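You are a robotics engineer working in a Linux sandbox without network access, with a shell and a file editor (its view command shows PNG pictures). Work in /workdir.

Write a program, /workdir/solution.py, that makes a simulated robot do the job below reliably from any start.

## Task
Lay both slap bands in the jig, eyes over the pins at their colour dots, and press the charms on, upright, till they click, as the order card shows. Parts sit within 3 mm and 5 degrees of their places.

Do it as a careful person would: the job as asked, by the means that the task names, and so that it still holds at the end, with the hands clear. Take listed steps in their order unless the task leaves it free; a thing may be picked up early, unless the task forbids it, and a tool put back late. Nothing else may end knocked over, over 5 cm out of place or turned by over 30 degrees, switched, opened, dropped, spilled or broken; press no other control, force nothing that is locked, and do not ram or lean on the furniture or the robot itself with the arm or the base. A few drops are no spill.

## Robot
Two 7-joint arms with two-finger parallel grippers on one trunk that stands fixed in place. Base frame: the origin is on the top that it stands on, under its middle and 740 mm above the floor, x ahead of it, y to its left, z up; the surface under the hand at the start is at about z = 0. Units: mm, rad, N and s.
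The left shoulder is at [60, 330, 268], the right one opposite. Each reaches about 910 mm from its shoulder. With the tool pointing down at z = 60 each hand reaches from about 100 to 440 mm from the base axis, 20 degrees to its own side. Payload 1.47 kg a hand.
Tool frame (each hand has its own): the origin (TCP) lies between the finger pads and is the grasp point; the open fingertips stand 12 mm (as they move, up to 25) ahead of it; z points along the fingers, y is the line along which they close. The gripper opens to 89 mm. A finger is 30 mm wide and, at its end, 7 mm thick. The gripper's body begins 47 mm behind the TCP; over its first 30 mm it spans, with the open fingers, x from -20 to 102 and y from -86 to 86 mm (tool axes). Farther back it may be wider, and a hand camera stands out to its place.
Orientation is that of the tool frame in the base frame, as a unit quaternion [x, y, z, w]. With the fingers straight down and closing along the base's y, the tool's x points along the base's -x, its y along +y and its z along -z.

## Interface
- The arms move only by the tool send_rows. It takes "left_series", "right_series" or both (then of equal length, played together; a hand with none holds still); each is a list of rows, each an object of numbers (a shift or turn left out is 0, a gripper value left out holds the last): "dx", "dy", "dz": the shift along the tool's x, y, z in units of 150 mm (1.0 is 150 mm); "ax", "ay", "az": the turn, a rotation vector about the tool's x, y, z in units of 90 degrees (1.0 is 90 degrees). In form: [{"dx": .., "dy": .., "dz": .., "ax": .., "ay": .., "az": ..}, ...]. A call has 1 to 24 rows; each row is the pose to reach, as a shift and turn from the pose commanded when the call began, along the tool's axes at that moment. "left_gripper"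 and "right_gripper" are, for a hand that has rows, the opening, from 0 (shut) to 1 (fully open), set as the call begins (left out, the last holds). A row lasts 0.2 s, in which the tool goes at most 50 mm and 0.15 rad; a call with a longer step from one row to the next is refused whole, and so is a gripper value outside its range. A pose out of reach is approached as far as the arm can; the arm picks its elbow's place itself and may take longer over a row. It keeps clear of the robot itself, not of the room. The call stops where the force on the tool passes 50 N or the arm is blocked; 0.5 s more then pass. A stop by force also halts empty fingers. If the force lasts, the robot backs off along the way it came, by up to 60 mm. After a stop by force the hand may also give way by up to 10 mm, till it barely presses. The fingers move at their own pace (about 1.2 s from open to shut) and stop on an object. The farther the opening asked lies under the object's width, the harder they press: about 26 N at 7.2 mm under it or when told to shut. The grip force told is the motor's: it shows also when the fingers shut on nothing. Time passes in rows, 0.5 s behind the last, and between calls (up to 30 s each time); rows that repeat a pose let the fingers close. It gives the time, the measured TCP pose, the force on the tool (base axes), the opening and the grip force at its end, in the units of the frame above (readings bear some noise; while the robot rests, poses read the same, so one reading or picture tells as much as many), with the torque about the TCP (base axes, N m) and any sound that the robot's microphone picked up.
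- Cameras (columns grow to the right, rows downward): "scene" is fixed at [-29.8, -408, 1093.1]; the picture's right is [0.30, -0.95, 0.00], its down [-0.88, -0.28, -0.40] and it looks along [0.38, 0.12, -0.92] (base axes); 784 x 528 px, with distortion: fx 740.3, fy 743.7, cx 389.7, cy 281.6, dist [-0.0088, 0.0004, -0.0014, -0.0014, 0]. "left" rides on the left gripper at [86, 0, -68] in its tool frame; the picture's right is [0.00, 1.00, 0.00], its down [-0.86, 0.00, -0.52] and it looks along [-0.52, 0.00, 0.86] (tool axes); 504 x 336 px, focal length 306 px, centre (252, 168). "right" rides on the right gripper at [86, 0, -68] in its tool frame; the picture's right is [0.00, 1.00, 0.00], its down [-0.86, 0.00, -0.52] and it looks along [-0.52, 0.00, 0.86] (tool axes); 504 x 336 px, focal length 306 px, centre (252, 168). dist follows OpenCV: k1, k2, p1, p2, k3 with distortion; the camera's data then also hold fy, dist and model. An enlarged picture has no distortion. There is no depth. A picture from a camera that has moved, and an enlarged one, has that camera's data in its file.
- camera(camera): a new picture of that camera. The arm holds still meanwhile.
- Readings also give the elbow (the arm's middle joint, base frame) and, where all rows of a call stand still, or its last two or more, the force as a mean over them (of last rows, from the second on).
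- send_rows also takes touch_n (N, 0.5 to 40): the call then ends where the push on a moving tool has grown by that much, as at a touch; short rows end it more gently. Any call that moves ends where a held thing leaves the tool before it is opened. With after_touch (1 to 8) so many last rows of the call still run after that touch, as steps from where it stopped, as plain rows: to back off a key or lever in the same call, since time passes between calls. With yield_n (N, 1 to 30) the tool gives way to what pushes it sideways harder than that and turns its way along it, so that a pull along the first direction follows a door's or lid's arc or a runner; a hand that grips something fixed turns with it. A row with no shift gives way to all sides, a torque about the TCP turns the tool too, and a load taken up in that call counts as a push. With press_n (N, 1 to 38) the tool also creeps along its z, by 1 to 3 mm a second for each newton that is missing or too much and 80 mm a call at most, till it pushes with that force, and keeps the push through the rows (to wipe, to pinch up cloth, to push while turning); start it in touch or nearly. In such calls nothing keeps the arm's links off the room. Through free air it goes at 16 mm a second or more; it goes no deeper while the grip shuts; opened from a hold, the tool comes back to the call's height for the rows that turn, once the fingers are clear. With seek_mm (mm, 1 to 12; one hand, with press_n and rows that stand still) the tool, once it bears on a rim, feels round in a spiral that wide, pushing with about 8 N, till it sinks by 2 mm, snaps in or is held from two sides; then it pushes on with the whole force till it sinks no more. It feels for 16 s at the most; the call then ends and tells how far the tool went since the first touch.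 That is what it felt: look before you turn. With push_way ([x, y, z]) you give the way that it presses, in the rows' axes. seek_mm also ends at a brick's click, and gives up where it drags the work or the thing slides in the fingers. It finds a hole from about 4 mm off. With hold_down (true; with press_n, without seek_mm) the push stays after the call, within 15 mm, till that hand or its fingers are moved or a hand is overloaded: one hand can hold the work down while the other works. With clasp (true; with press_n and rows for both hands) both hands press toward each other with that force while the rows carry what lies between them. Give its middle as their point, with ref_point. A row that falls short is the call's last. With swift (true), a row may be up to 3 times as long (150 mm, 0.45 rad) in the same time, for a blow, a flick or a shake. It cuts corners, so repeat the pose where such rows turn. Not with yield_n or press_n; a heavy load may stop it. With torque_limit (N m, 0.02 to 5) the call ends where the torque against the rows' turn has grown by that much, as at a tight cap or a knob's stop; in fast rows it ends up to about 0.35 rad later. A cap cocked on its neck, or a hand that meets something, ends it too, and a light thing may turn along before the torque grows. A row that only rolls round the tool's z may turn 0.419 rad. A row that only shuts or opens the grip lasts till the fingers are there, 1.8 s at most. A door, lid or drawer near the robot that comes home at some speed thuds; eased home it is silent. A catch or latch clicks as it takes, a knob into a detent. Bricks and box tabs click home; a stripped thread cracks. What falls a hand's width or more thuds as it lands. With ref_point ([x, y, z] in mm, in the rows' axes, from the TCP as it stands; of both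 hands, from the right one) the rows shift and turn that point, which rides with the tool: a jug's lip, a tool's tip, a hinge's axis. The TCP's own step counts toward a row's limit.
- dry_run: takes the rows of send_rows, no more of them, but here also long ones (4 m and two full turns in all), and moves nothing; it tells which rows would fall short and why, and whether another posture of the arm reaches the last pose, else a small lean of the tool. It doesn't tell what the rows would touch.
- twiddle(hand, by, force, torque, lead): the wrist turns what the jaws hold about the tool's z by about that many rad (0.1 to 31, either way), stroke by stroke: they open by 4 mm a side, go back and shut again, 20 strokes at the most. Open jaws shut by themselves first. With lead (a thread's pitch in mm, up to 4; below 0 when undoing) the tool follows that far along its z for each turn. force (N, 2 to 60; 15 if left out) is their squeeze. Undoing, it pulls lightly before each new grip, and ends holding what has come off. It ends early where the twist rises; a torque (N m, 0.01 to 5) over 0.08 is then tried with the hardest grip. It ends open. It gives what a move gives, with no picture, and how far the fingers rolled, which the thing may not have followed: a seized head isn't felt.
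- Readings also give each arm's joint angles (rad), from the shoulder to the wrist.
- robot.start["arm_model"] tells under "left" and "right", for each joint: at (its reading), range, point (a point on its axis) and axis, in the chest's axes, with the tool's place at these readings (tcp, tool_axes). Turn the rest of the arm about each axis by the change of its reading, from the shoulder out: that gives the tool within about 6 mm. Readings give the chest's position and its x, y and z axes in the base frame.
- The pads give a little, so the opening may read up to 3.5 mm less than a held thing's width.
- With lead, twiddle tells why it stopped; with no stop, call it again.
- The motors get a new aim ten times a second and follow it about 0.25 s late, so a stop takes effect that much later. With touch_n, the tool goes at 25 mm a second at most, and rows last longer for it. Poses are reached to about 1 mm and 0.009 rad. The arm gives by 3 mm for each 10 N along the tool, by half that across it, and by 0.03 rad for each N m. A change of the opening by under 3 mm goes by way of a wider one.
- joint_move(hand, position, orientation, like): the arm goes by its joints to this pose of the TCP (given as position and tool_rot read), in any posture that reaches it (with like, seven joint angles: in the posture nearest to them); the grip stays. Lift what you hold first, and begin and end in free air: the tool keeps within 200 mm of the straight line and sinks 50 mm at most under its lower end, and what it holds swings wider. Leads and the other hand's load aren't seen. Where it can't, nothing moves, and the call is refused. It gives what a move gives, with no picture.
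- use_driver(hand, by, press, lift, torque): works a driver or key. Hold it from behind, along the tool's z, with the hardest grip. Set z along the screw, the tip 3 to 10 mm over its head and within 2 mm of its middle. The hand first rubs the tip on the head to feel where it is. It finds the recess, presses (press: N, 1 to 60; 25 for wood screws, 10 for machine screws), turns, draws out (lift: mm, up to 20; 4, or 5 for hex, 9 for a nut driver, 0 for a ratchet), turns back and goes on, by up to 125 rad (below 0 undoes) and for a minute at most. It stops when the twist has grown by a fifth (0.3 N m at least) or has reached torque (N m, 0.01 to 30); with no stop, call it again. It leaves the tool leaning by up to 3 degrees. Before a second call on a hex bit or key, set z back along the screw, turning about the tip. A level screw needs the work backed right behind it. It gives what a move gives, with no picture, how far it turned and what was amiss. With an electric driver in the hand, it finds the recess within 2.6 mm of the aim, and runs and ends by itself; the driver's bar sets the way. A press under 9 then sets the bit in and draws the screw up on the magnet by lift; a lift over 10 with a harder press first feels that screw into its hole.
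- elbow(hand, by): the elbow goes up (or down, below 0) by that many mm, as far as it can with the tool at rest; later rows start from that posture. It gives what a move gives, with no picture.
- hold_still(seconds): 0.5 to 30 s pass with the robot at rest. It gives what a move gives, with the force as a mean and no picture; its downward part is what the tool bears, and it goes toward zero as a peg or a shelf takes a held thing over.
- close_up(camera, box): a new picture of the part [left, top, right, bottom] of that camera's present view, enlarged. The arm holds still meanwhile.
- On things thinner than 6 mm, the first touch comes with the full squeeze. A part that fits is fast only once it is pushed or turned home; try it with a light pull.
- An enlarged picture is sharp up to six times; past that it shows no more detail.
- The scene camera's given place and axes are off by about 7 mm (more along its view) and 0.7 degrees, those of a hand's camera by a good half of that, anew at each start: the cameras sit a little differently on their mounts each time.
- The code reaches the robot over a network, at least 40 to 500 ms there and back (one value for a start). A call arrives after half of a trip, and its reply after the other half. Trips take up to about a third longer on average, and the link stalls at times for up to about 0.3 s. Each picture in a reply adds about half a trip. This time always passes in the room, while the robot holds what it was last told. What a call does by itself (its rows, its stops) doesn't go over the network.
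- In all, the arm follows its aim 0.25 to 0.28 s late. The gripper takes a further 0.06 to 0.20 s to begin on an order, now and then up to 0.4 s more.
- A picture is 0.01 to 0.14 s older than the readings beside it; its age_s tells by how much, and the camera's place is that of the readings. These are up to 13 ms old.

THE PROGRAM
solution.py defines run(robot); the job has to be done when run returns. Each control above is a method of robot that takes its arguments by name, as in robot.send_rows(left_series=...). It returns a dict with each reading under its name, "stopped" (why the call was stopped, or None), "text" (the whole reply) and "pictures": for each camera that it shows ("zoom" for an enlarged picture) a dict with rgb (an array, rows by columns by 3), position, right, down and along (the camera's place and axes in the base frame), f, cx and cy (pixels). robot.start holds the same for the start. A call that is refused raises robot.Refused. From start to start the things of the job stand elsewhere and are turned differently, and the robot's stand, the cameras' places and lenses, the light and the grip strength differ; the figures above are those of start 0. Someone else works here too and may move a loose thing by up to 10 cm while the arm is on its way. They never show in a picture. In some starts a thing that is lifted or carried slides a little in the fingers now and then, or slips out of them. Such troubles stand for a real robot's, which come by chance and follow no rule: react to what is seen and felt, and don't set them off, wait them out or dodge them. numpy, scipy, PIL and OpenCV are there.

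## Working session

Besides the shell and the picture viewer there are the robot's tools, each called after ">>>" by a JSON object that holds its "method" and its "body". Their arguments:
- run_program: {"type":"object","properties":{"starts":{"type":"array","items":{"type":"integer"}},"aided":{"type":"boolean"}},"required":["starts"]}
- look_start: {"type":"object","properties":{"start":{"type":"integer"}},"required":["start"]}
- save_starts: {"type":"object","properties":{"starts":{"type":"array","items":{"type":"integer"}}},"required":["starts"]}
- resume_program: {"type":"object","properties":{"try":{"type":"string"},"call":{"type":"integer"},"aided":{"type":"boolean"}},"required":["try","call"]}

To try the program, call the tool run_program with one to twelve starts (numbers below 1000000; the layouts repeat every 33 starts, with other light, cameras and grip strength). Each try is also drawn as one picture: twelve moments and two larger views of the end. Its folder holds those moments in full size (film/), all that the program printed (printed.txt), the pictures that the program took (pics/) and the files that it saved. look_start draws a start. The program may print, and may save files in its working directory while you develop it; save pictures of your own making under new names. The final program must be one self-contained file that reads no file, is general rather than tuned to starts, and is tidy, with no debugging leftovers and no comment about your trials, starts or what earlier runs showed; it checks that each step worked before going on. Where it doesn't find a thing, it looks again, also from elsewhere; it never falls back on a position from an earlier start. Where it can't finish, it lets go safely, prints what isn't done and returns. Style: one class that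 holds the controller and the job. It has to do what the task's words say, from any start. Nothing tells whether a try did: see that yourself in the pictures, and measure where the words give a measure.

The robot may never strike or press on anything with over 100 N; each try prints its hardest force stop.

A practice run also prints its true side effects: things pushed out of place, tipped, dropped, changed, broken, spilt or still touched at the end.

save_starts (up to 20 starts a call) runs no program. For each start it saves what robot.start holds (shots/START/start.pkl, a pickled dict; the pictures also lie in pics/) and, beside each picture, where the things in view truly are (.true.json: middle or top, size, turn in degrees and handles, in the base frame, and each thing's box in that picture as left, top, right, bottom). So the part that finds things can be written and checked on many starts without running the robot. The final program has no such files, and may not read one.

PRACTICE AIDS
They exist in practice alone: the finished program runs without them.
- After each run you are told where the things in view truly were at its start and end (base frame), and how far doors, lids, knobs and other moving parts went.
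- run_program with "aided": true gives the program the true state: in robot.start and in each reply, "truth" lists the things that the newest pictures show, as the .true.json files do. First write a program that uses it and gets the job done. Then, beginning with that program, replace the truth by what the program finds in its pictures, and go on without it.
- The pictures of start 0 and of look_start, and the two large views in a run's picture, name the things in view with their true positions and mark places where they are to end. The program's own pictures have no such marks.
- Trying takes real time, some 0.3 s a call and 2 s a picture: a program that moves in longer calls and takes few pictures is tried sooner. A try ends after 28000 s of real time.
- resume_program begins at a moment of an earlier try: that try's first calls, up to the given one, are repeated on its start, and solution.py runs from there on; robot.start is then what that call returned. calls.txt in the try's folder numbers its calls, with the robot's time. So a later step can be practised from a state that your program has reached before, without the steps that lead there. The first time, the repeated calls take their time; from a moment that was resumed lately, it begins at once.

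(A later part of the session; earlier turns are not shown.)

View /workdir/v/lay.png

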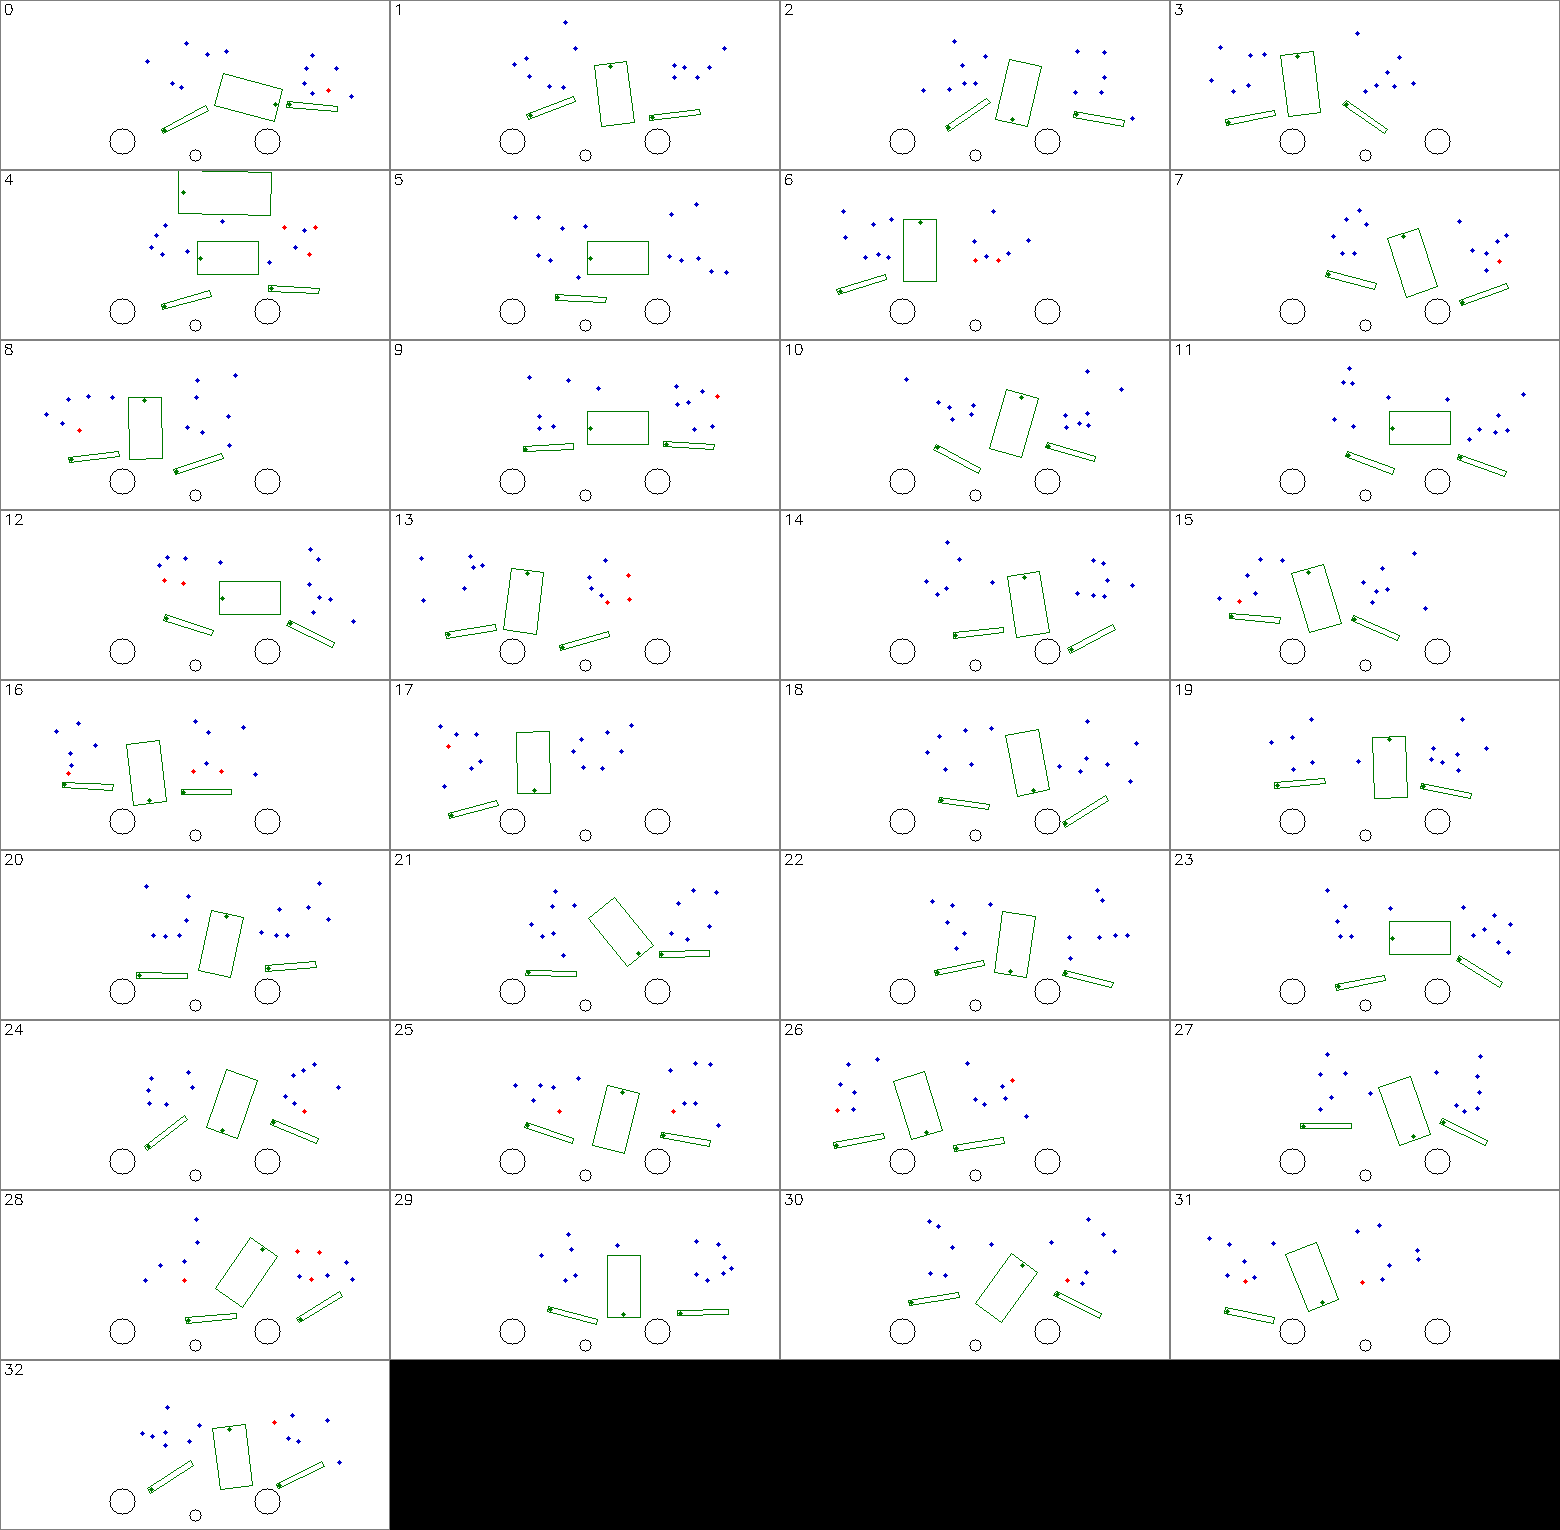

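```bash
cd /workdir; mkdir -p dev; cat > dev/base.py <<'E'
import numpy as np, cv2, pickle, time, os
from scipy.spatial.transform import Rotation as Rot

def down(yaw, pitch=0.0):
    """tool frame pointing down; tool x points along yaw (deg)"""
    a=np.radians(yaw)
    R=np.array([[np.cos(a),np.sin(a),0],[np.sin(a),-np.cos(a),0],[0,0,-1.]])
    return R@Rot.from_rotvec([0,np.radians(pitch),0]).as_matrix()

class Ex:
    def __init__(s,robot):
        s.r=robot; s.last=robot.start; s.n=0; s.shots=[]
    def pose(s,h):
        return np.array(s.last[h+'_position'],float), Rot.from_quat(s.last[h+'_tool_rot']).as_matrix()
    def call(s,name,**k):
        t=time.time()
        r=getattr(s.r,name)(**k)
        if 'left_position' in r and name!='dry_run': s.last=r
        return r
    def rows(s,h,p,R,step=45,turn=0.14):
        p0,R0=s.pose(h)
        d=R0.T@(np.array(p,float)-p0); w=Rot.from_matrix(R0.T@R).as_rotvec()
        n=int(max(1,np.ceil(np.linalg.norm(d)/step),np.ceil(np.linalg.norm(w)/turn)))
        return [dict(zip(['dx','dy','dz','ax','ay','az'],map(float,np.r_[d/150,w/(np.pi/2)]*(i+1)/n))) for i in range(n)]
    def go(s,h,p,R=None,grip=None,step=45,verbose=True,**k):
        if R is None: R=s.pose(h)[1]
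        while True:
            rows=s.rows(h,p,R,step)
            a={h+'_series':rows[:24]}
            if grip is not None: a[h+'_gripper']=grip
            r=s.call('send_rows',**a,**k)
            if len(rows)<=24 or r['stopped']: break
        if verbose: print('go',h,np.round(p,1),'->',r[h+'_position'],'stopped',r['stopped'],'F',r[h+'_wrist_force'],'w',r[h+'_width'],r[h+'_gripper_force'],'t',r['time'],list(r.get('pictures',{})), s.extra(r))
        return r
    def extra(s,r):
        known=('time','left_','right_','chest','head')
        return [l for l in r['text'].split('\n') if not l.startswith(known)]
    def grip(s,h,g):
        r=s.call('send_rows',**{h+'_series':[{}],h+'_gripper':g})
        print('grip',g,r[h+'_width'],r[h+'_gripper_force'],r['time'],s.extra(r))
        return r
    def snap(s,h,tag,box=None):
        r=s.call('camera',camera=h) if box is None else s.call('close_up',camera=h,box=[int(b) for b in box])
        p=list(r['pictures'].values())[0]
        s.shots.append(dict(tag=tag,cam=h,box=box,pic=p,read={k:v for k,v in r.items() if k!='pictures'}))
        return p
    def save(s):
        pickle.dump(s.shots,open('shots.pkl','wb'))
E
cat dev/base.py > solution.py; cat >> solution.py <<'E'

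def run(robot):
    e=Ex(robot)
    print(os.getcwd(), [x for x in dir(robot) if not x.startswith('_')])
    for t in robot.start['truth']: print(t)
    t=time.time()
    r=e.go('left',[400,-50,250],down(180))
    print(r['text']); print(r.keys(), time.time()-t)
    r=e.go('left',[330,-150,200],down(180))
    t=time.time()
    p=e.snap('left','jig'); print(time.time()-t)
    print(e.last['text'])
    t=time.time()
    p=e.snap('left','jigz',[84,56,252,168]); print({k:v for k,v in p.items() if k!='rgb'},p['rgb'].shape, time.time()-t)
    print(e.last['text'])
    p=e.snap('left','jigz',[0,0,504,336]); print({k:v for k,v in p.items() if k!='rgb'},p['rgb'].shape)
    p=e.snap('left','jigz',[200,100,300,200]); print({k:v for k,v in p.items() if k!='rgb'},p['rgb'].shape)
    r=e.call('dry_run',left_series=e.rows('left',[100,-300,100],down(180),step=200)); print(r)
    r=e.call('dry_run',left_series=e.rows('left',[200,300,30],down(180),step=200)); print(r)
    r=e.go('left',[310,-60,100],down(180))
    p=e.snap('left','pins',[0,0,504,336])
    r=e.go('left',[310,-250,100],down(180))
    p=e.snap('left','guides',[0,0,504,336])
    r=e.go('left',[250,166,120],down(180))
    p=e.snap('left','band',[0,0,504,336])
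    r=e.go('left',[380,120,100],down(180))
    p=e.snap('left','tray',[0,0,504,336])
    r=e.go('left',[330,-130,280],down(180,-25))
    p=e.snap('left','card',[0,0,504,336])
    e.save()
E
```

```text
(no output)
```

>>> {"method": "run_program", "body": {"starts": [9], "aided": true}}

```text
start 9: the program ran to its end; ended at 15 s after 18 calls; force stops 0; side effects: none; picture: runs/004_start9/film.png
truly, at the start (base frame, mm): band jig middle [303.0, -150.0, 14.0], turned -90.0 degrees; slap band middle [214.0, 166.0, 18.0], turned -87.0 degrees; slap band middle [225.0, -472.0, 18.0], turned -93.0 degrees; heart charm middle [310.0, -581.0, 5.0], turned 81.0 degrees; letter m charm middle [535.0, 252.0, 5.0], turned 144.0 degrees; letter a charm middle [469.0, -535.0, 12.0], turned -1.0 degrees; letter m charm middle [357.0, 207.0, 12.0], turned -130.0 degrees; letter a charm middle [297.0, -496.0, 5.0], turned -110.0 degrees; letter n charm middle [485.0, -62.0, 5.0], turned -70.0 degrees; heart charm middle [492.0, -415.0, 12.0], turned 66.0 degrees; star charm middle [310.0, 141.0, 12.0], turned -87.0 degrees; letter b charm middle [447.0, -600.0, 9.0], turned 40.0 degrees; letter r charm middle [520.0, 77.0, 5.0], turned 46.0 degrees; letter a charm middle [421.0, -471.0, 12.0], turned -57.0 degrees; letter v charm middle [303.0, 208.0, 12.0], turned -64.0 degrees; letter o charm middle [412.0, -420.0, 12.0], turned -35.0 degrees
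truly, at the end (base frame, mm): band jig middle [303.0, -150.0, 14.0], turned -90.0 degrees; slap band middle [214.0, 166.0, 18.0], turned -87.0 degrees; slap band middle [225.0, -472.0, 18.0], turned -93.0 degrees; heart charm middle [310.0, -581.0, 5.0], turned 81.0 degrees; letter m charm middle [535.0, 252.0, 5.0], turned 144.0 degrees; letter a charm middle [469.0, -535.0, 12.0], turned -1.0 degrees; letter a charm middle [297.0, -496.0, 5.0], turned -110.0 degrees; letter n charm middle [485.0, -62.0, 5.0], turned -70.0 degrees; heart charm middle [492.0, -415.0, 12.0], turned 66.0 degrees; letter b charm middle [447.0, -600.0, 9.0], turned 40.0 degrees; letter r charm middle [520.0, 77.0, 5.0], turned 46.0 degrees; letter a charm middle [421.0, -471.0, 12.0], turned -57.0 degrees; letter v charm middle [303.0, 208.0, 12.0], turned -64.0 degrees; letter o charm middle [412.0, -420.0, 12.0], turned -35.0 degrees; moon charm middle [474.0, -460.0, 12.0], turned -135.0 degrees; beading board middle [448.0, -466.0, 4.0], turned -79.0 degrees
35.0, 252.0, 5.0], 'size': [20.0, 20.0, 10.0], 'yaw': 144.0, 'tilt': 0, 'foot_top_z': [0.0, 10.0]}, {'name': 'letter a charm', 'centre': [469.0, -535.0, 12.0], 'size': [20.0, 20.0, 10.0], 'yaw': -1.0, 'tilt': 0, 'foot_top_z': [7.0, 17.0]}, {'name': 'letter m charm', 'centre': [357.0, 207.0, 12.0], 'size': [20.0, 20.0, 10.0], 'yaw': -130.0, 'tilt': 0, 'foot_top_z': [7.0, 17.0]}, {'name': 'letter a charm', 'centre': [297.0, -496.0, 5.0], 'size': [20.0, 20.0, 10.0], 'yaw': -110.0, 'tilt': 0, 'foot_top_z': [0.0, 10.0]}, {'name': 'letter n charm', 'centre': [485.0, -62.0, 5.0], 'size': [20.0, 20.0, 10.0], 'yaw': -70.0, 'tilt': 0, 'foot_top_z': [0.0, 10.0]}, {'name': 'heart charm', 'centre': [492.0, -415.0, 12.0], 'size': [20.0, 20.0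, 10.0], 'yaw': 66.0, 'tilt': 0, 'foot_top_z': [7.0, 17.0]}, {'name': 'star charm', 'centre': [310.0, 141.0, 12.0], 'size': [20.0, 20.0, 10.0], 'yaw': -87.0, 'tilt': 0, 'foot_top_z': [7.0, 17.0]}, {'name': 'letter b charm', 'centre': [447.0, -600.0, 9.0], 'size': [20.0, 20.0, 10.0], 'yaw': 40.0, 'tilt': 31, 'foot_top_z': [-3.0, 20.0]}, {'name': 'letter r charm', 'centre': [520.0, 77.0, 5.0], 'size': [20.0, 20.0, 10.0], 'yaw': 46.0, 'tilt': 0, 'foot_top_z': [0.0, 10.0]}, {'name': 'letter a charm', 'centre': [421.0, -471.0, 12.0], 'size': [20.0, 20.0, 10.0], 'yaw': -57.0, 'tilt': 0, 'foot_top_z': [7.0, 17.0]}, {'name': 'letter v charm', 'centre': [303.0, 208.0, 12.0], 'size': [20.0, 20.0, 10.0], 'yaw': -64.0, 'tilt': 0, 'foot_top_z': [7.0, 17.0]}, {'name': 'letter o charm', 'centre': [412.0, -420.0, 12.0], 'size': [20.0, 20.0, 10.0], 'yaw': -35.0, 'tilt': 0, 'foot_top_z': [7.0, 17.0]}], 'pictures': {}}
go left [310 -60 100] -> [307.9, -60.0, 102.1] stopped None F [0.0, -0.4, -0.8] w 88.8 0.1 t 4.8 [] ["left joints allow a turn about the tool's z of: [1.047, -5.236]"]
go left [ 310 -250  100] -> [311.9, -248.1, 99.1] stopped None F [0.5, -0.2, -0.5] w 88.8 0.0 t 6.7 [] ["left joints allow a turn about the tool's z of: [1.396, -5.411]"]
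go left [250 166 120] -> [251.0, 166.0, 115.5] stopped None F [-0.1, -0.6, 0.6] w 88.8 0.1 t 10.2 [] ["left joints allow a turn about the tool's z of: [1.396, -6.283]"]
go left [380 120 100] -> [377.8, 118.1, 101.4] stopped None F [-0.9, 0.5, -0.4] w 88.8 0.0 t 12.6 [] ["left joints allow a turn about the tool's z of: [0.524, -5.585]"]
go left [ 330 -130  280] -> [331.2, -127.6, 281.0] stopped None F [-0.2, 0.7, 0.0] w 88.8 0.1 t 14.8 [] ["left joints allow a turn about the tool's z of: [1.222, -4.712]"]
```

```bash
cd /workdir/runs/004_start9; ls -la . pics; cat calls.txt | cut -c1-200; cut -c1-400 printed.txt | grep -v "^{'name"
```

```text
.:
total 5604
drwxr-xr-x 4 agent agent    4096 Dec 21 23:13 .
drwxr-xr-x 4 agent agent    4096 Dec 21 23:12 ..
-rw-r--r-- 1 agent agent     324 Jan  1  1970 calls.txt
drwxr-xr-x 2 agent agent    4096 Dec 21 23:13 film
-rw-r--r-- 1 agent agent 1093827 Jan  1  1970 film.png
drwxr-xr-x 2 agent agent    4096 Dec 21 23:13 pics
-rw-r--r-- 1 agent agent   12308 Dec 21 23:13 printed.txt
-rw-r--r-- 1 agent agent 4597556 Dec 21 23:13 shots.pkl
-rw-r--r-- 1 agent agent    3772 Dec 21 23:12 solution.py

pics:
total 2764
drwxr-xr-x 2 agent agent   4096 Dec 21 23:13 .
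drwxr-xr-x 4 agent agent   4096 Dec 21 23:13 ..
-rw-r--r-- 1 agent agent    192 Jan  1  1970 000_left.json
-rw-r--r-- 1 agent agent 210652 Jan  1  1970 000_left.png
-rw-r--r-- 1 agent agent    193 Jan  1  1970 000_right.json
-rw-r--r-- 1 agent agent 220178 Jan  1  1970 000_right.png
-rw-r--r-- 1 agent agent    275 Jan  1  1970 000_scene.json
-rw-r--r-- 1 agent agent 542384 Jan  1  1970 000_scene.png
-rw-r--r-- 1 agent agent    192 Jan  1  1970 003_left.json
-rw-r--r-- 1 agent agent 212095 Jan  1  1970 003_left.png
-rw-r--r-- 1 agent agent    195 Jan  1  1970 004_zoom.json
-rw-r--r-- 1 agent agent 174791 Jan  1  1970 004_zoom.png
-rw-r--r-- 1 agent agent    195 Jan  1  1970 005_zoom.json
-rw-r--r-- 1 agent agent 210410 Jan  1  1970 005_zoom.png
-rw-r--r-- 1 agent agent    195 Jan  1  1970 006_zoom.json
-rw-r--r-- 1 agent agent 165175 Jan  1  1970 006_zoom.png
-rw-r--r-- 1 agent agent    193 Jan  1  1970 010_zoom.json
-rw-r--r-- 1 agent agent 197115 Jan  1  1970 010_zoom.png
-rw-r--r-- 1 agent agent    193 Jan  1  1970 013_zoom.json
-rw-r--r-- 1 agent agent 192050 Jan  1  1970 013_zoom.png
-rw-r--r-- 1 agent agent    193 Jan  1  1970 015_zoom.json
-rw-r--r-- 1 agent agent 212916 Jan  1  1970 015_zoom.png
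-rw-r--r-- 1 agent agent    194 Jan  1  1970 018_zoom.json
-rw-r--r-- 1 agent agent 196164 Jan  1  1970 018_zoom.png
-rw-r--r-- 1 agent agent    193 Jan  1  1970 020_zoom.json
-rw-r--r-- 1 agent agent 218829 Jan  1  1970 020_zoom.png
1 1.2 s send_rows
2 2.5 s send_rows
3 2.6 s camera
4 2.8 s close_up
5 2.9 s close_up
6 3.1 s close_up
7 3.3 s dry_run
8 3.4 s dry_run
9 4.8 s send_rows
10 4.9 s close_up
11 6.7 s send_rows
12 6.8 s close_up
13 10.2 s send_rows
14 10.3 s close_up
15 12.6 s send_rows
16 12.7 s close_up
17 14.8 s send_rows
18 14.9 s close_up
/workdir/runs/004_start9 ['Refused', 'start']
go left [400 -50 250] -> [401.3, -50.8, 249.0] stopped None F [0.2, -0.3, -0.4] w 88.8 0.0 t 1.2 [] ["left joints allow a turn about the tool's z of: [0.698, -5.236]"]
time: 1.2
left_position: [401.3, -50.8, 249.0]
left_tool_rot: [0.0, 1.0, 0.001, 0.0]
left_wrist_force: [0.2, -0.3, -0.4]
left_moment: [0.01, 0.03, 0.01]
left_width: 88.8
left_gripper_force: 0.0
left_joint angles: [0.517, 0.133, 0.344, 1.829, -0.049, 1.189, -2.265]
left_elbow: [128.3, 269.9, 553.3]
right_position: [384.2, -454.2, 321.4]
right_tool_rot: [0.0, 1.0, 0.0, 0.0]
right_wrist_force: [-0.7, -0.4, 0.0]
right_moment: [0.01, 0.01, 0.02]
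right_width: 89.0
right_gripper_force: 0.2
right_joint angles: [-1.054, -0.538, 0.527, 2.196, 0.264, 1.428, 2.513]
right_elbow: [27.1, -219.2, 542.6]
left joints allow a turn about the tool's z of: [0.698, -5.236]
chest position: [0.0, -0.0, 267.9]
chest axes: [[1.0, 0.0, 0.0], [0.0, 1.0, 0.0], [0.0, 0.0, 1.0]]
dict_keys(['stopped', 'text', 'time', 'left_position', 'left_tool_rot', 'left_wrist_force', 'left_moment', 'left_width', 'left_gripper_force', 'left_joint angles', 'left_elbow', 'right_position', 'right_tool_rot', 'right_wrist_force', 'right_moment', 'right_width', 'right_gripper_force', 'right_joint angles', 'right_elbow', "left joints allow a turn about the tool's z of", 'chest position', 'chest
go left [ 330 -150  200] -> [329.9, -150.6, 199.4] stopped None F [-0.2, -0.1, 0.4] w 88.8 0.0 t 2.5 [] ["left joints allow a turn about the tool's z of: [1.571, -5.236]"]
1.6786417961120605
time: 2.5
left_position: [329.9, -150.6, 199.4]
left_tool_rot: [-0.001, 1.0, 0.001, 0.0]
left_wrist_force: [-0.2, -0.1, 0.4]
left_moment: [0.03, 0.01, -0.01]
left_width: 88.8
left_gripper_force: 0.0
left_joint angles: [0.688, 0.319, 0.426, 1.747, -0.147, 1.108, -1.981]
left_elbow: [151.6, 227.1, 530.0]
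right_position: [384.1, -454.3, 321.4]
right_tool_rot: [0.0, 1.0, 0.0, 0.0]
right_wrist_force: [-0.5, -0.8, -0.4]
right_moment: [0.0, -0.01, -0.01]
right_width: 89.0
right_gripper_force: 0.0
right_joint angles: [-1.054, -0.539, 0.527, 2.196, 0.264, 1.428, 2.513]
right_elbow: [27.1, -219.2, 542.6]
left joints allow a turn about the tool's z of: [1.571, -5.236]
chest position: [0.0, -0.0, 267.9]
chest axes: [[1.0, 0.0, 0.0], [0.0, 1.0, 0.0], [0.0, 0.0, 1.0]]
{'position': array([ 241.2, -150.7,  267.3]), 'right': array([-7.0e-04,  1.0e+00, -1.5e-03]), 'down': array([0.8559, 0.0014, 0.5171]), 'along': array([ 0.5171, -0.0009, -0.8559]), 'f': 916.7, 'cx': 504.0, 'cy': 336.0, 'age_s': 0.107} (336, 504, 3) 1.7200133800506592
time: 2.5
left_position: [329.9, -150.6, 199.4]
left_tool_rot: [-0.001, 1.0, 0.001, 0.0]
left_wrist_force: [-0.2, -0.1, 0.4]
left_moment: [0.03, 0.01, -0.01]
left_width: 88.8
left_gripper_force: 0.0
left_joint angles: [0.688, 0.319, 0.426, 1.747, -0.147, 1.108, -1.981]
left_elbow: [151.6, 227.1, 530.0]
right_position: [384.1, -454.3, 321.4]
right_tool_rot: [0.0, 1.0, 0.0, 0.0]
right_wrist_force: [-0.5, -0.8, -0.4]
right_moment: [0.0, -0.01, -0.01]
right_width: 89.0
right_gripper_force: 0.0
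right_joint angles: [-1.054, -0.539, 0.527, 2.196, 0.264, 1.428, 2.513]
right_elbow: [27.1, -219.2, 542.6]
left joints allow a turn about the tool's z of: [1.571, -5.236]
chest position: [0.0, -0.0, 267.9]
chest axes: [[1.0, 0.0, 0.0], [0.0, 1.0, 0.0], [0.0, 0.0, 1.0]]
{'position': array([ 241.4, -150.5,  267.2]), 'right': array([-9.0e-04,  1.0e+00, -1.5e-03]), 'down': array([0.8561, 0.0016, 0.5168]), 'along': array([ 0.5168, -0.0009, -0.8561]), 'f': 305.6, 'cx': 252.0, 'cy': 168.0, 'age_s': 0.109} (336, 504, 3)
{'position': array([ 241.5, -150.4,  267.3]), 'right': array([-0.0011,  1.    , -0.0018]), 'down': array([0.8561, 0.0018, 0.5169]), 'along': array([ 0.5169, -0.001 , -0.8561]), 'f': 1026.8, 'cx': 258.7, 'cy': 228.5, 'age_s': 0.122} (336, 504, 3)
{'stopped': None, 'text': 'left hand would fall short: row 2 (row 2: the arm would meet the other arm; short by 139.0 mm and 0.0 rad; no clear posture reaches the last pose from here)', 'left hand would fall short': 'row 2 (row 2: the arm would meet the other arm; short by 139.0 mm and 0.0 rad; no clear posture reaches the last pose from here)', 'truth': [{'name': 'band jig', 'centre': [303.0, -15
{'stopped': None, 'text': 'left hand would fall short: row 3 (row 3: joint 4 at its end (1 is at the shoulder); short by 57.0 mm and 0.0 rad; no clear posture reaches the last pose from here; it does with the tool turned by [0.0, 0.524, 0.0] rad about the base axes)', 'left hand would fall short': 'row 3 (row 3: joint 4 at its end (1 is at the shoulder); short by 57.0 mm and 0.0 rad; no clear post
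go left [310 -60 100] -> [307.9, -60.0, 102.1] stopped None F [0.0, -0.4, -0.8] w 88.8 0.1 t 4.8 [] ["left joints allow a turn about the tool's z of: [1.047, -5.236]"]
go left [ 310 -250  100] -> [311.9, -248.1, 99.1] stopped None F [0.5, -0.2, -0.5] w 88.8 0.0 t 6.7 [] ["left joints allow a turn about the tool's z of: [1.396, -5.411]"]
go left [250 166 120] -> [251.0, 166.0, 115.5] stopped None F [-0.1, -0.6, 0.6] w 88.8 0.1 t 10.2 [] ["left joints allow a turn about the tool's z of: [1.396, -6.283]"]
go left [380 120 100] -> [377.8, 118.1, 101.4] stopped None F [-0.9, 0.5, -0.4] w 88.8 0.0 t 12.6 [] ["left joints allow a turn about the tool's z of: [0.524, -5.585]"]
go left [ 330 -130  280] -> [331.2, -127.6, 281.0] stopped None F [-0.2, 0.7, 0.0] w 88.8 0.1 t 14.8 [] ["left joints allow a turn about the tool's z of: [1.222, -4.712]"]
```

View /workdir/runs/004_start9/film.png

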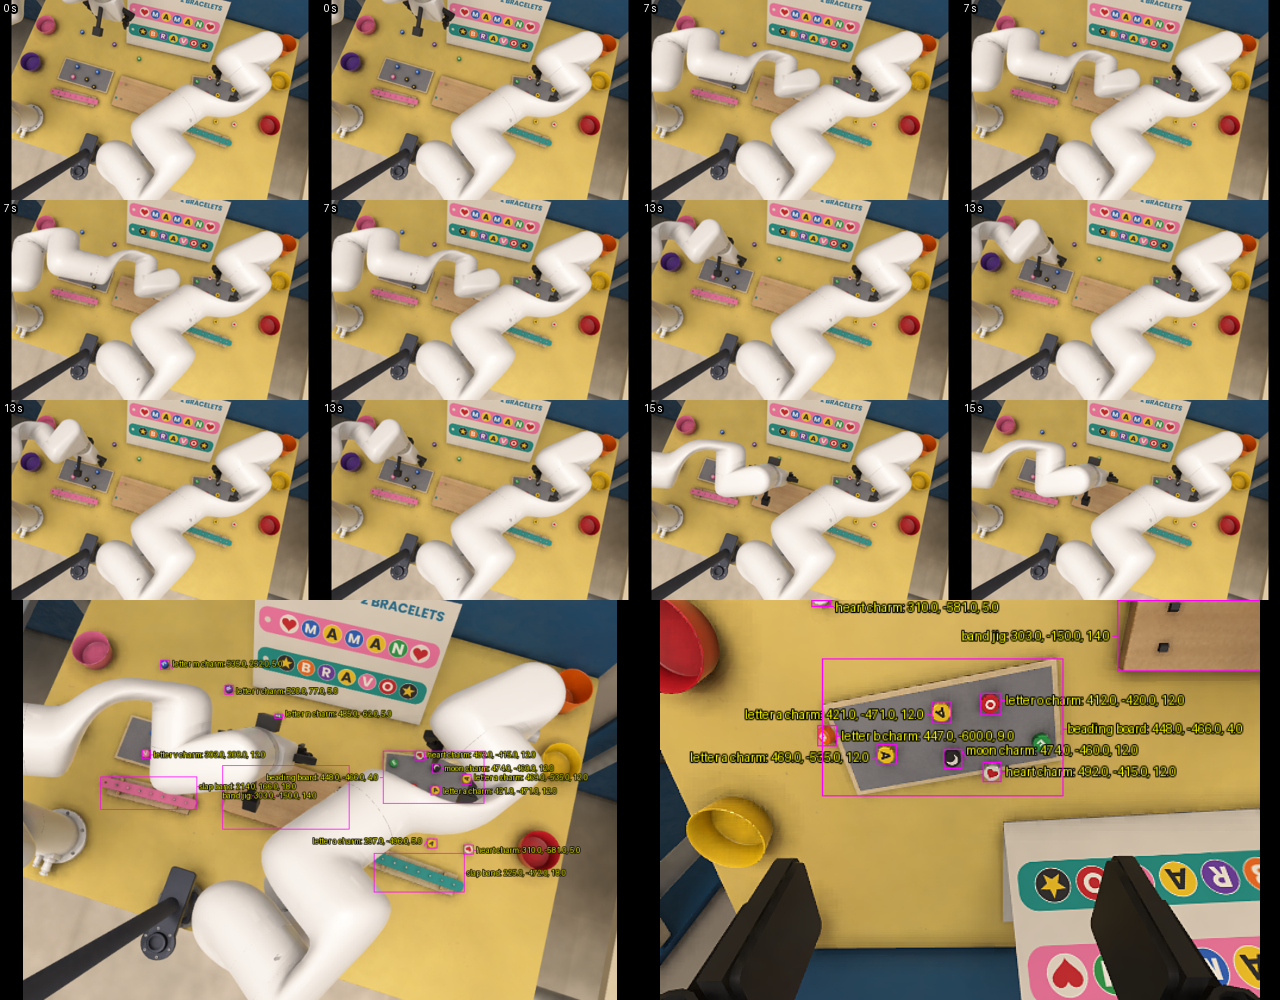

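```bash
cd /workdir; cat > dev/mont.py <<'E'
import sys,cv2,numpy as np,glob
def mont(ims,out,cols=3,labels=None):
    h=max(i.shape[0] for i in ims);w=max(i.shape[1] for i in ims)
    L=[]
    for k,i in enumerate(ims):
        a=np.zeros((h,w,3),np.uint8);a[:i.shape[0],:i.shape[1]]=i if i.ndim==3 else i[...,None]
        if labels: cv2.putText(a,str(labels[k]),(3,14),0,.45,(0,0,0),3);cv2.putText(a,str(labels[k]),(3,14),0,.45,(255,255,255),1)
        L.append(a)
    while len(L)%cols: L.append(L[0]*0)
    cv2.imwrite(out,np.vstack([np.hstack(L[k:k+cols]) for k in range(0,len(L),cols)]))
if __name__=='__main__':
    fs=sys.argv[3:]
    mont([cv2.imread(f) for f in fs],sys.argv[1],int(sys.argv[2]),[f.split('/')[-1] for f in fs])
E
python3 dev/mont.py v/a.png 3 runs/004_start9/pics/00[3-9]*.png runs/004_start9/pics/0[12]*.png
```

```text
(no output)
```

View /workdir/v/a.png

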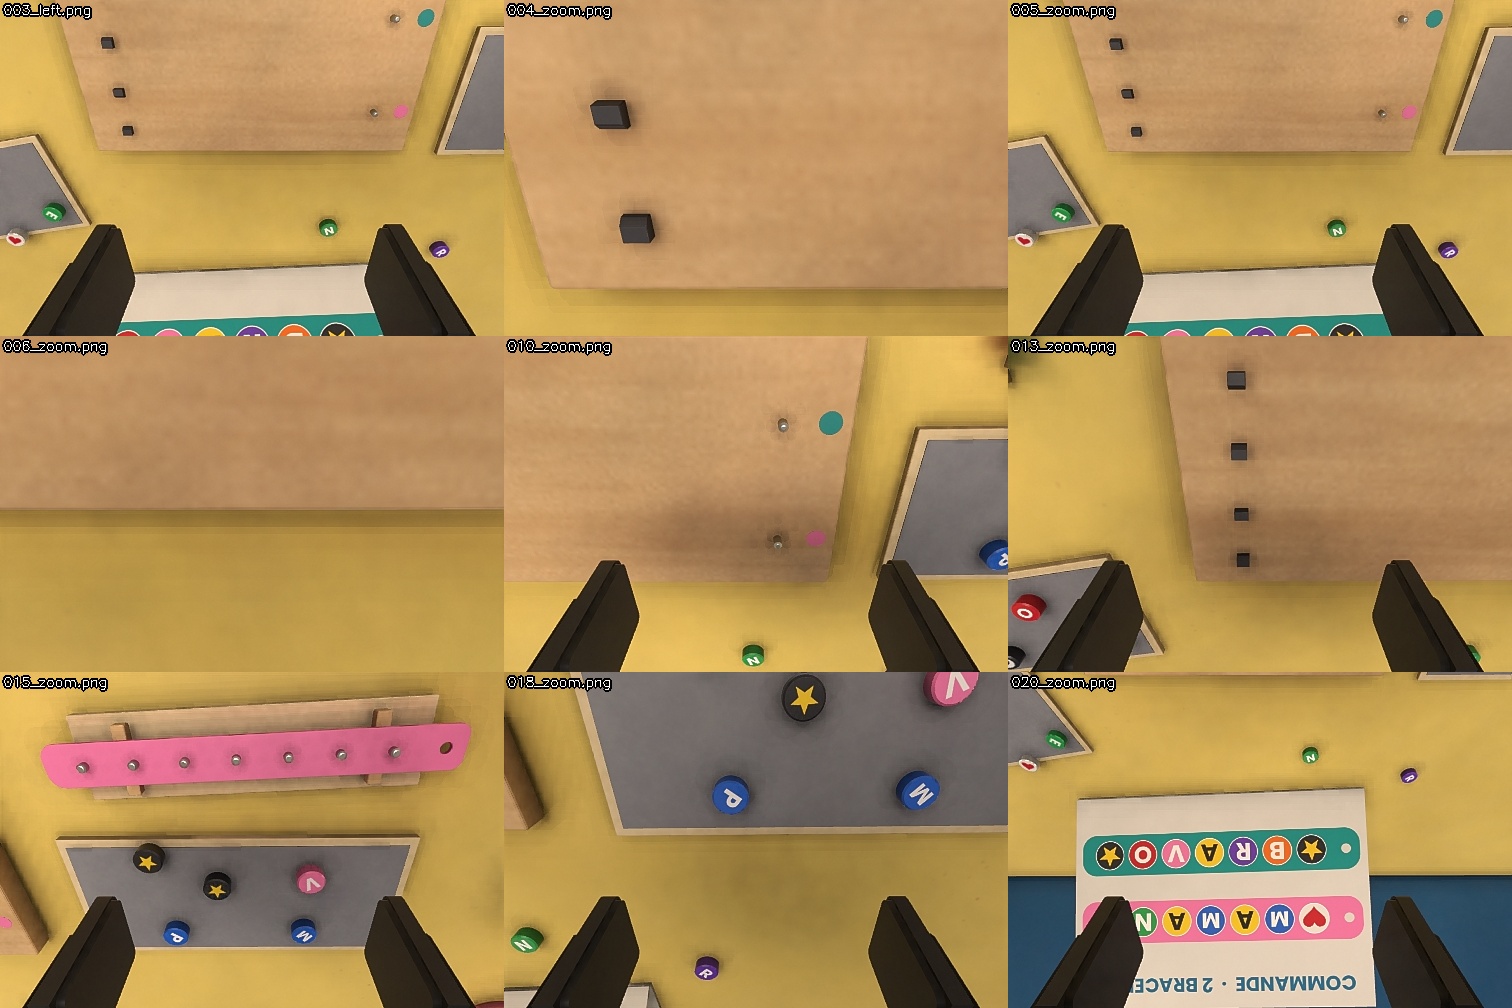

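```bash
cd /workdir; cat >> dev/base.py <<'E'
    def still(s,t=0.6):
        return s.call('hold_still',seconds=t)
    def cam(s,h):
        p=s.r.start['pictures'][h]
        P=np.array(s.r.start[h+'_position']);R=Rot.from_quat(s.r.start[h+'_tool_rot']).as_matrix()
        c=R.T@(p['position']-P);A=R.T@np.array([p['right'],p['down'],p['along']]).T
        P,R=s.pose(h)
        return P+R@c,R@A,p['f']
    def zoom(s,h,tag,X,mag=6):
        c,A,f=s.cam(h);v=A.T@(np.array(X,float)-c);u=np.array([252,168])+f*v[:2]/v[2]
        w=np.array([252,168])/mag
        u=np.clip(u,w,np.array([504,336])-w)
        return s.snap(h,tag,np.round(np.r_[u-w,u+w]))
    def view(s,h,X,dist,yaw,pitch=0,el=31):
        R=down(yaw,pitch)
        d=np.array([-np.sin(np.radians(el)),0,np.cos(np.radians(el))])
        p=np.array(X,float)-R@(np.array([86,0,-68])+dist*d)
        r=s.go(h,p,R); s.still(); return r
E
cat dev/base.py > solution.py; cat >> solution.py <<'E'

def run(robot):
    e=Ex(robot)
    e.go('right',[300,-560,250],down(180))
    e.view('left',[335,-48,24],150,180,0,50)
    e.snap('left','pins');e.zoom('left','pin',[335,-48,24]);e.zoom('left','pins2',[335,-40,24],3)
    e.view('left',[303,-48,24],150,180,0,15)
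    e.snap('left','pins');e.zoom('left','pin',[335,-48,24]);e.zoom('left','pin',[271,-48,24])
    e.view('left',[303,-250,24],150,180,0,20)
    e.snap('left','guides');e.zoom('left','guide',[319,-250,24]);
    e.view('left',[214,166,20],150,180,0,50)
    e.snap('left','band');e.zoom('left','stud',[214,166,22]);
    e.view('left',[214,230,20],150,180,0,12)
    e.snap('left','band');e.zoom('left','stud',[210,243,22]);e.zoom('left','eye',[208,268,20]);
    e.view('left',[357,207,17],150,180,0,12)
    e.zoom('left','M',[357,207,17],5)
    e.view('left',[310,141,17],150,180,0,12)
    e.zoom('left','star',[310,141,17],5)
    e.view('left',[485,-62,10],150,180,0,12)
    e.zoom('left','N',[485,-62,10],5)
    e.go('left',[330,-130,280],down(180,-25));e.still()
    e.snap('left','card')
    e.snap('left','card',[70,110,220,210]);e.snap('left','card',[210,110,360,210])
    e.go('left',[300,200,250],down(180))
    e.view('right',[412,-420,17],150,180,0,12)
    e.zoom('right','O',[412,-420,17],5)
    e.view('right',[421,-471,17],150,180,0,12)
    e.zoom('right','A',[421,-471,17],5)
    e.view('right',[492,-415,17],150,180,0,12)
    e.zoom('right','heart',[492,-415,17],5)
    e.view('right',[447,-600,12],150,180,0,12)
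    e.zoom('right','B',[447,-600,12],4)
    e.view('right',[447,-600,12],150,180,0,50)
    e.zoom('right','B',[447,-600,12],4)
    e.save()
E
```

```text
(no output)
```

>>> {"method": "run_program", "body": {"starts": [9], "aided": true}}

```text
start 9: the program ran to its end; ended at 54 s after 54 calls; force stops 0; side effects: none; picture: runs/005_start9/film.png
truly, at the start (base frame, mm): band jig middle [303.0, -150.0, 14.0], turned -90.0 degrees; slap band middle [214.0, 166.0, 18.0], turned -87.0 degrees; slap band middle [225.0, -472.0, 18.0], turned -93.0 degrees; heart charm middle [310.0, -581.0, 5.0], turned 81.0 degrees; letter m charm middle [535.0, 252.0, 5.0], turned 144.0 degrees; letter a charm middle [469.0, -535.0, 12.0], turned -1.0 degrees; letter m charm middle [357.0, 207.0, 12.0], turned -130.0 degrees; letter a charm middle [297.0, -496.0, 5.0], turned -110.0 degrees; letter n charm middle [485.0, -62.0, 5.0], turned -70.0 degrees; heart charm middle [492.0, -415.0, 12.0], turned 66.0 degrees; star charm middle [310.0, 141.0, 12.0], turned -87.0 degrees; letter b charm middle [447.0, -600.0, 9.0], turned 40.0 degrees; letter r charm middle [520.0, 77.0, 5.0], turned 46.0 degrees; letter a charm middle [421.0, -471.0, 12.0], turned -57.0 degrees; letter v charm middle [303.0, 208.0, 12.0], turned -64.0 degrees; letter o charm middle [412.0, -420.0, 12.0], turned -35.0 degrees
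truly, at the end (base frame, mm): band jig middle [303.0, -150.0, 14.0], turned -90.0 degrees; slap band middle [214.0, 166.0, 18.0], turned -87.0 degrees; slap band middle [225.0, -472.0, 18.0], turned -93.0 degrees; heart charm middle [310.0, -581.0, 5.0], turned 81.0 degrees; letter m charm middle [535.0, 252.0, 5.0], turned 144.0 degrees; letter a charm middle [469.0, -535.0, 12.0], turned -1.0 degrees; letter m charm middle [357.0, 207.0, 12.0], turned -130.0 degrees; letter n charm middle [485.0, -62.0, 5.0], turned -70.0 degrees; heart charm middle [492.0, -415.0, 12.0], turned 66.0 degrees; star charm middle [310.0, 141.0, 12.0], turned -87.0 degrees; letter b charm middle [447.0, -600.0, 9.0], turned 40.0 degrees; letter r charm middle [520.0, 77.0, 5.0], turned 46.0 degrees; letter a charm middle [421.0, -471.0, 12.0], turned -57.0 degrees; letter v charm middle [303.0, 208.0, 12.0], turned -64.0 degrees; letter o charm middle [412.0, -420.0, 12.0], turned -35.0 degrees; star charm middle [285.0, 96.0, 12.0], turned -159.0 degrees
a turn about the tool's z of: [1.571, -5.934]"]
go left [350.2 -48.  100.9] -> [348.8, -48.9, 101.3] stopped None F [0.2, -0.5, -1.0] w 88.8 0.0 t 6.6 [] ["left joints allow a turn about the tool's z of: [1.571, -5.411]"]
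go left [ 337.7 -250.    97. ] -> [339.3, -247.7, 97.1] stopped None F [0.0, 0.6, -0.6] w 88.8 0.1 t 10.0 [] ["left joints allow a turn about the tool's z of: [1.396, -5.411]"]
go left [185.1 166.   48.4] -> [184.9, 165.2, 45.2] stopped None F [-0.6, -0.2, 1.0] w 88.8 0.0 t 14.3 [] ["left joints allow a turn about the tool's z of: [1.571, -0.698]"]
go left [268.8 230.   98.7] -> [270.2, 230.0, 101.6] stopped None F [-0.1, -0.4, 0.2] w 88.8 0.0 t 17.2 [] ["left joints allow a turn about the tool's z of: [1.222, -5.585]"]
go left [411.8 207.   95.7] -> [411.9, 208.5, 97.3] stopped None F [-0.4, -0.7, 0.0] w 88.8 0.0 t 20.4 [] ["left joints allow a turn about the tool's z of: [0.175, -5.934]"]
go left [364.8 141.   95.7] -> [362.8, 141.7, 95.3] stopped None F [0.1, 0.6, -0.3] w 88.8 0.1 t 23.0 [] ["left joints allow a turn about the tool's z of: [0.524, -5.76]"]
go left [539.8 -62.   88.7] -> [539.3, -63.5, 88.4] stopped None F [0.0, -0.2, 0.2] w 88.8 0.0 t 27.0 [] ["left joints allow a turn about the tool's z of: [1.047, -5.934]"]
go left [ 330 -130  280] -> [330.7, -132.5, 279.8] stopped None F [0.3, -0.2, -1.3] w 88.8 0.0 t 31.2 [] ["left joints allow a turn about the tool's z of: [1.222, -4.712]"]
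go left [300 200 250] -> [300.2, 201.6, 250.3] stopped None F [0.1, 1.2, 0.4] w 88.8 0.0 t 36.0 [] ["left joints allow a turn about the tool's z of: [1.92, -6.283]"]
go right [ 466.8 -420.    95.7] -> [465.2, -420.6, 94.9] stopped None F [-0.1, -0.4, -0.3] w 89.0 0.2 t 38.6 [] ["right joints allow a turn about the tool's z of: [0.0, -6.283]"]
go right [ 475.8 -471.    95.7] -> [477.3, -467.1, 96.3] stopped None F [-0.2, -0.2, -0.7] w 89.0 0.1 t 41.8 [] ["right joints allow a turn about the tool's z of: [0.175, -6.283]"]
go right [ 546.8 -415.    95.7] -> [545.7, -416.4, 97.8] stopped None F [0.1, 0.8, 0.1] w 89.0 0.1 t 45.0 [] ["right joints allow a turn about the tool's z of: [0.0, -6.283]"]
go right [ 501.8 -600.    90.7] -> [504.2, -600.3, 90.5] stopped None F [0.4, 0.8, -0.8] w 89.0 0.1 t 48.8 [] ["right joints allow a turn about the tool's z of: [0.524, -6.283]"]
go right [ 418.1 -600.    40.4] -> [418.2, -601.0, 39.3] stopped None F [0.2, 0.3, -0.7] w 89.0 0.2 t 52.2 [] ["right joints allow a turn about the tool's z of: [0.524, -6.283]"]
```

```bash
cd /workdir; cat > dev/showshots.py <<'E'
import sys,pickle,cv2
sys.path.insert(0,'/workdir/dev')
from mont import mont
S=pickle.load(open(sys.argv[1]+'/shots.pkl','rb'))
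idx=eval(sys.argv[2]) if len(sys.argv)>2 else range(len(S))
mont([S[i]['pic']['rgb'][...,::-1] for i in idx],'/workdir/v/a.png',3,[f"{i} {S[i]['tag']}" for i in idx])
E
python3 dev/showshots.py runs/005_start9 "range(12)"; cp v/a.png v/b.png; python3 dev/showshots.py runs/005_start9 "range(12,24)"
```

```text
(no output)
```

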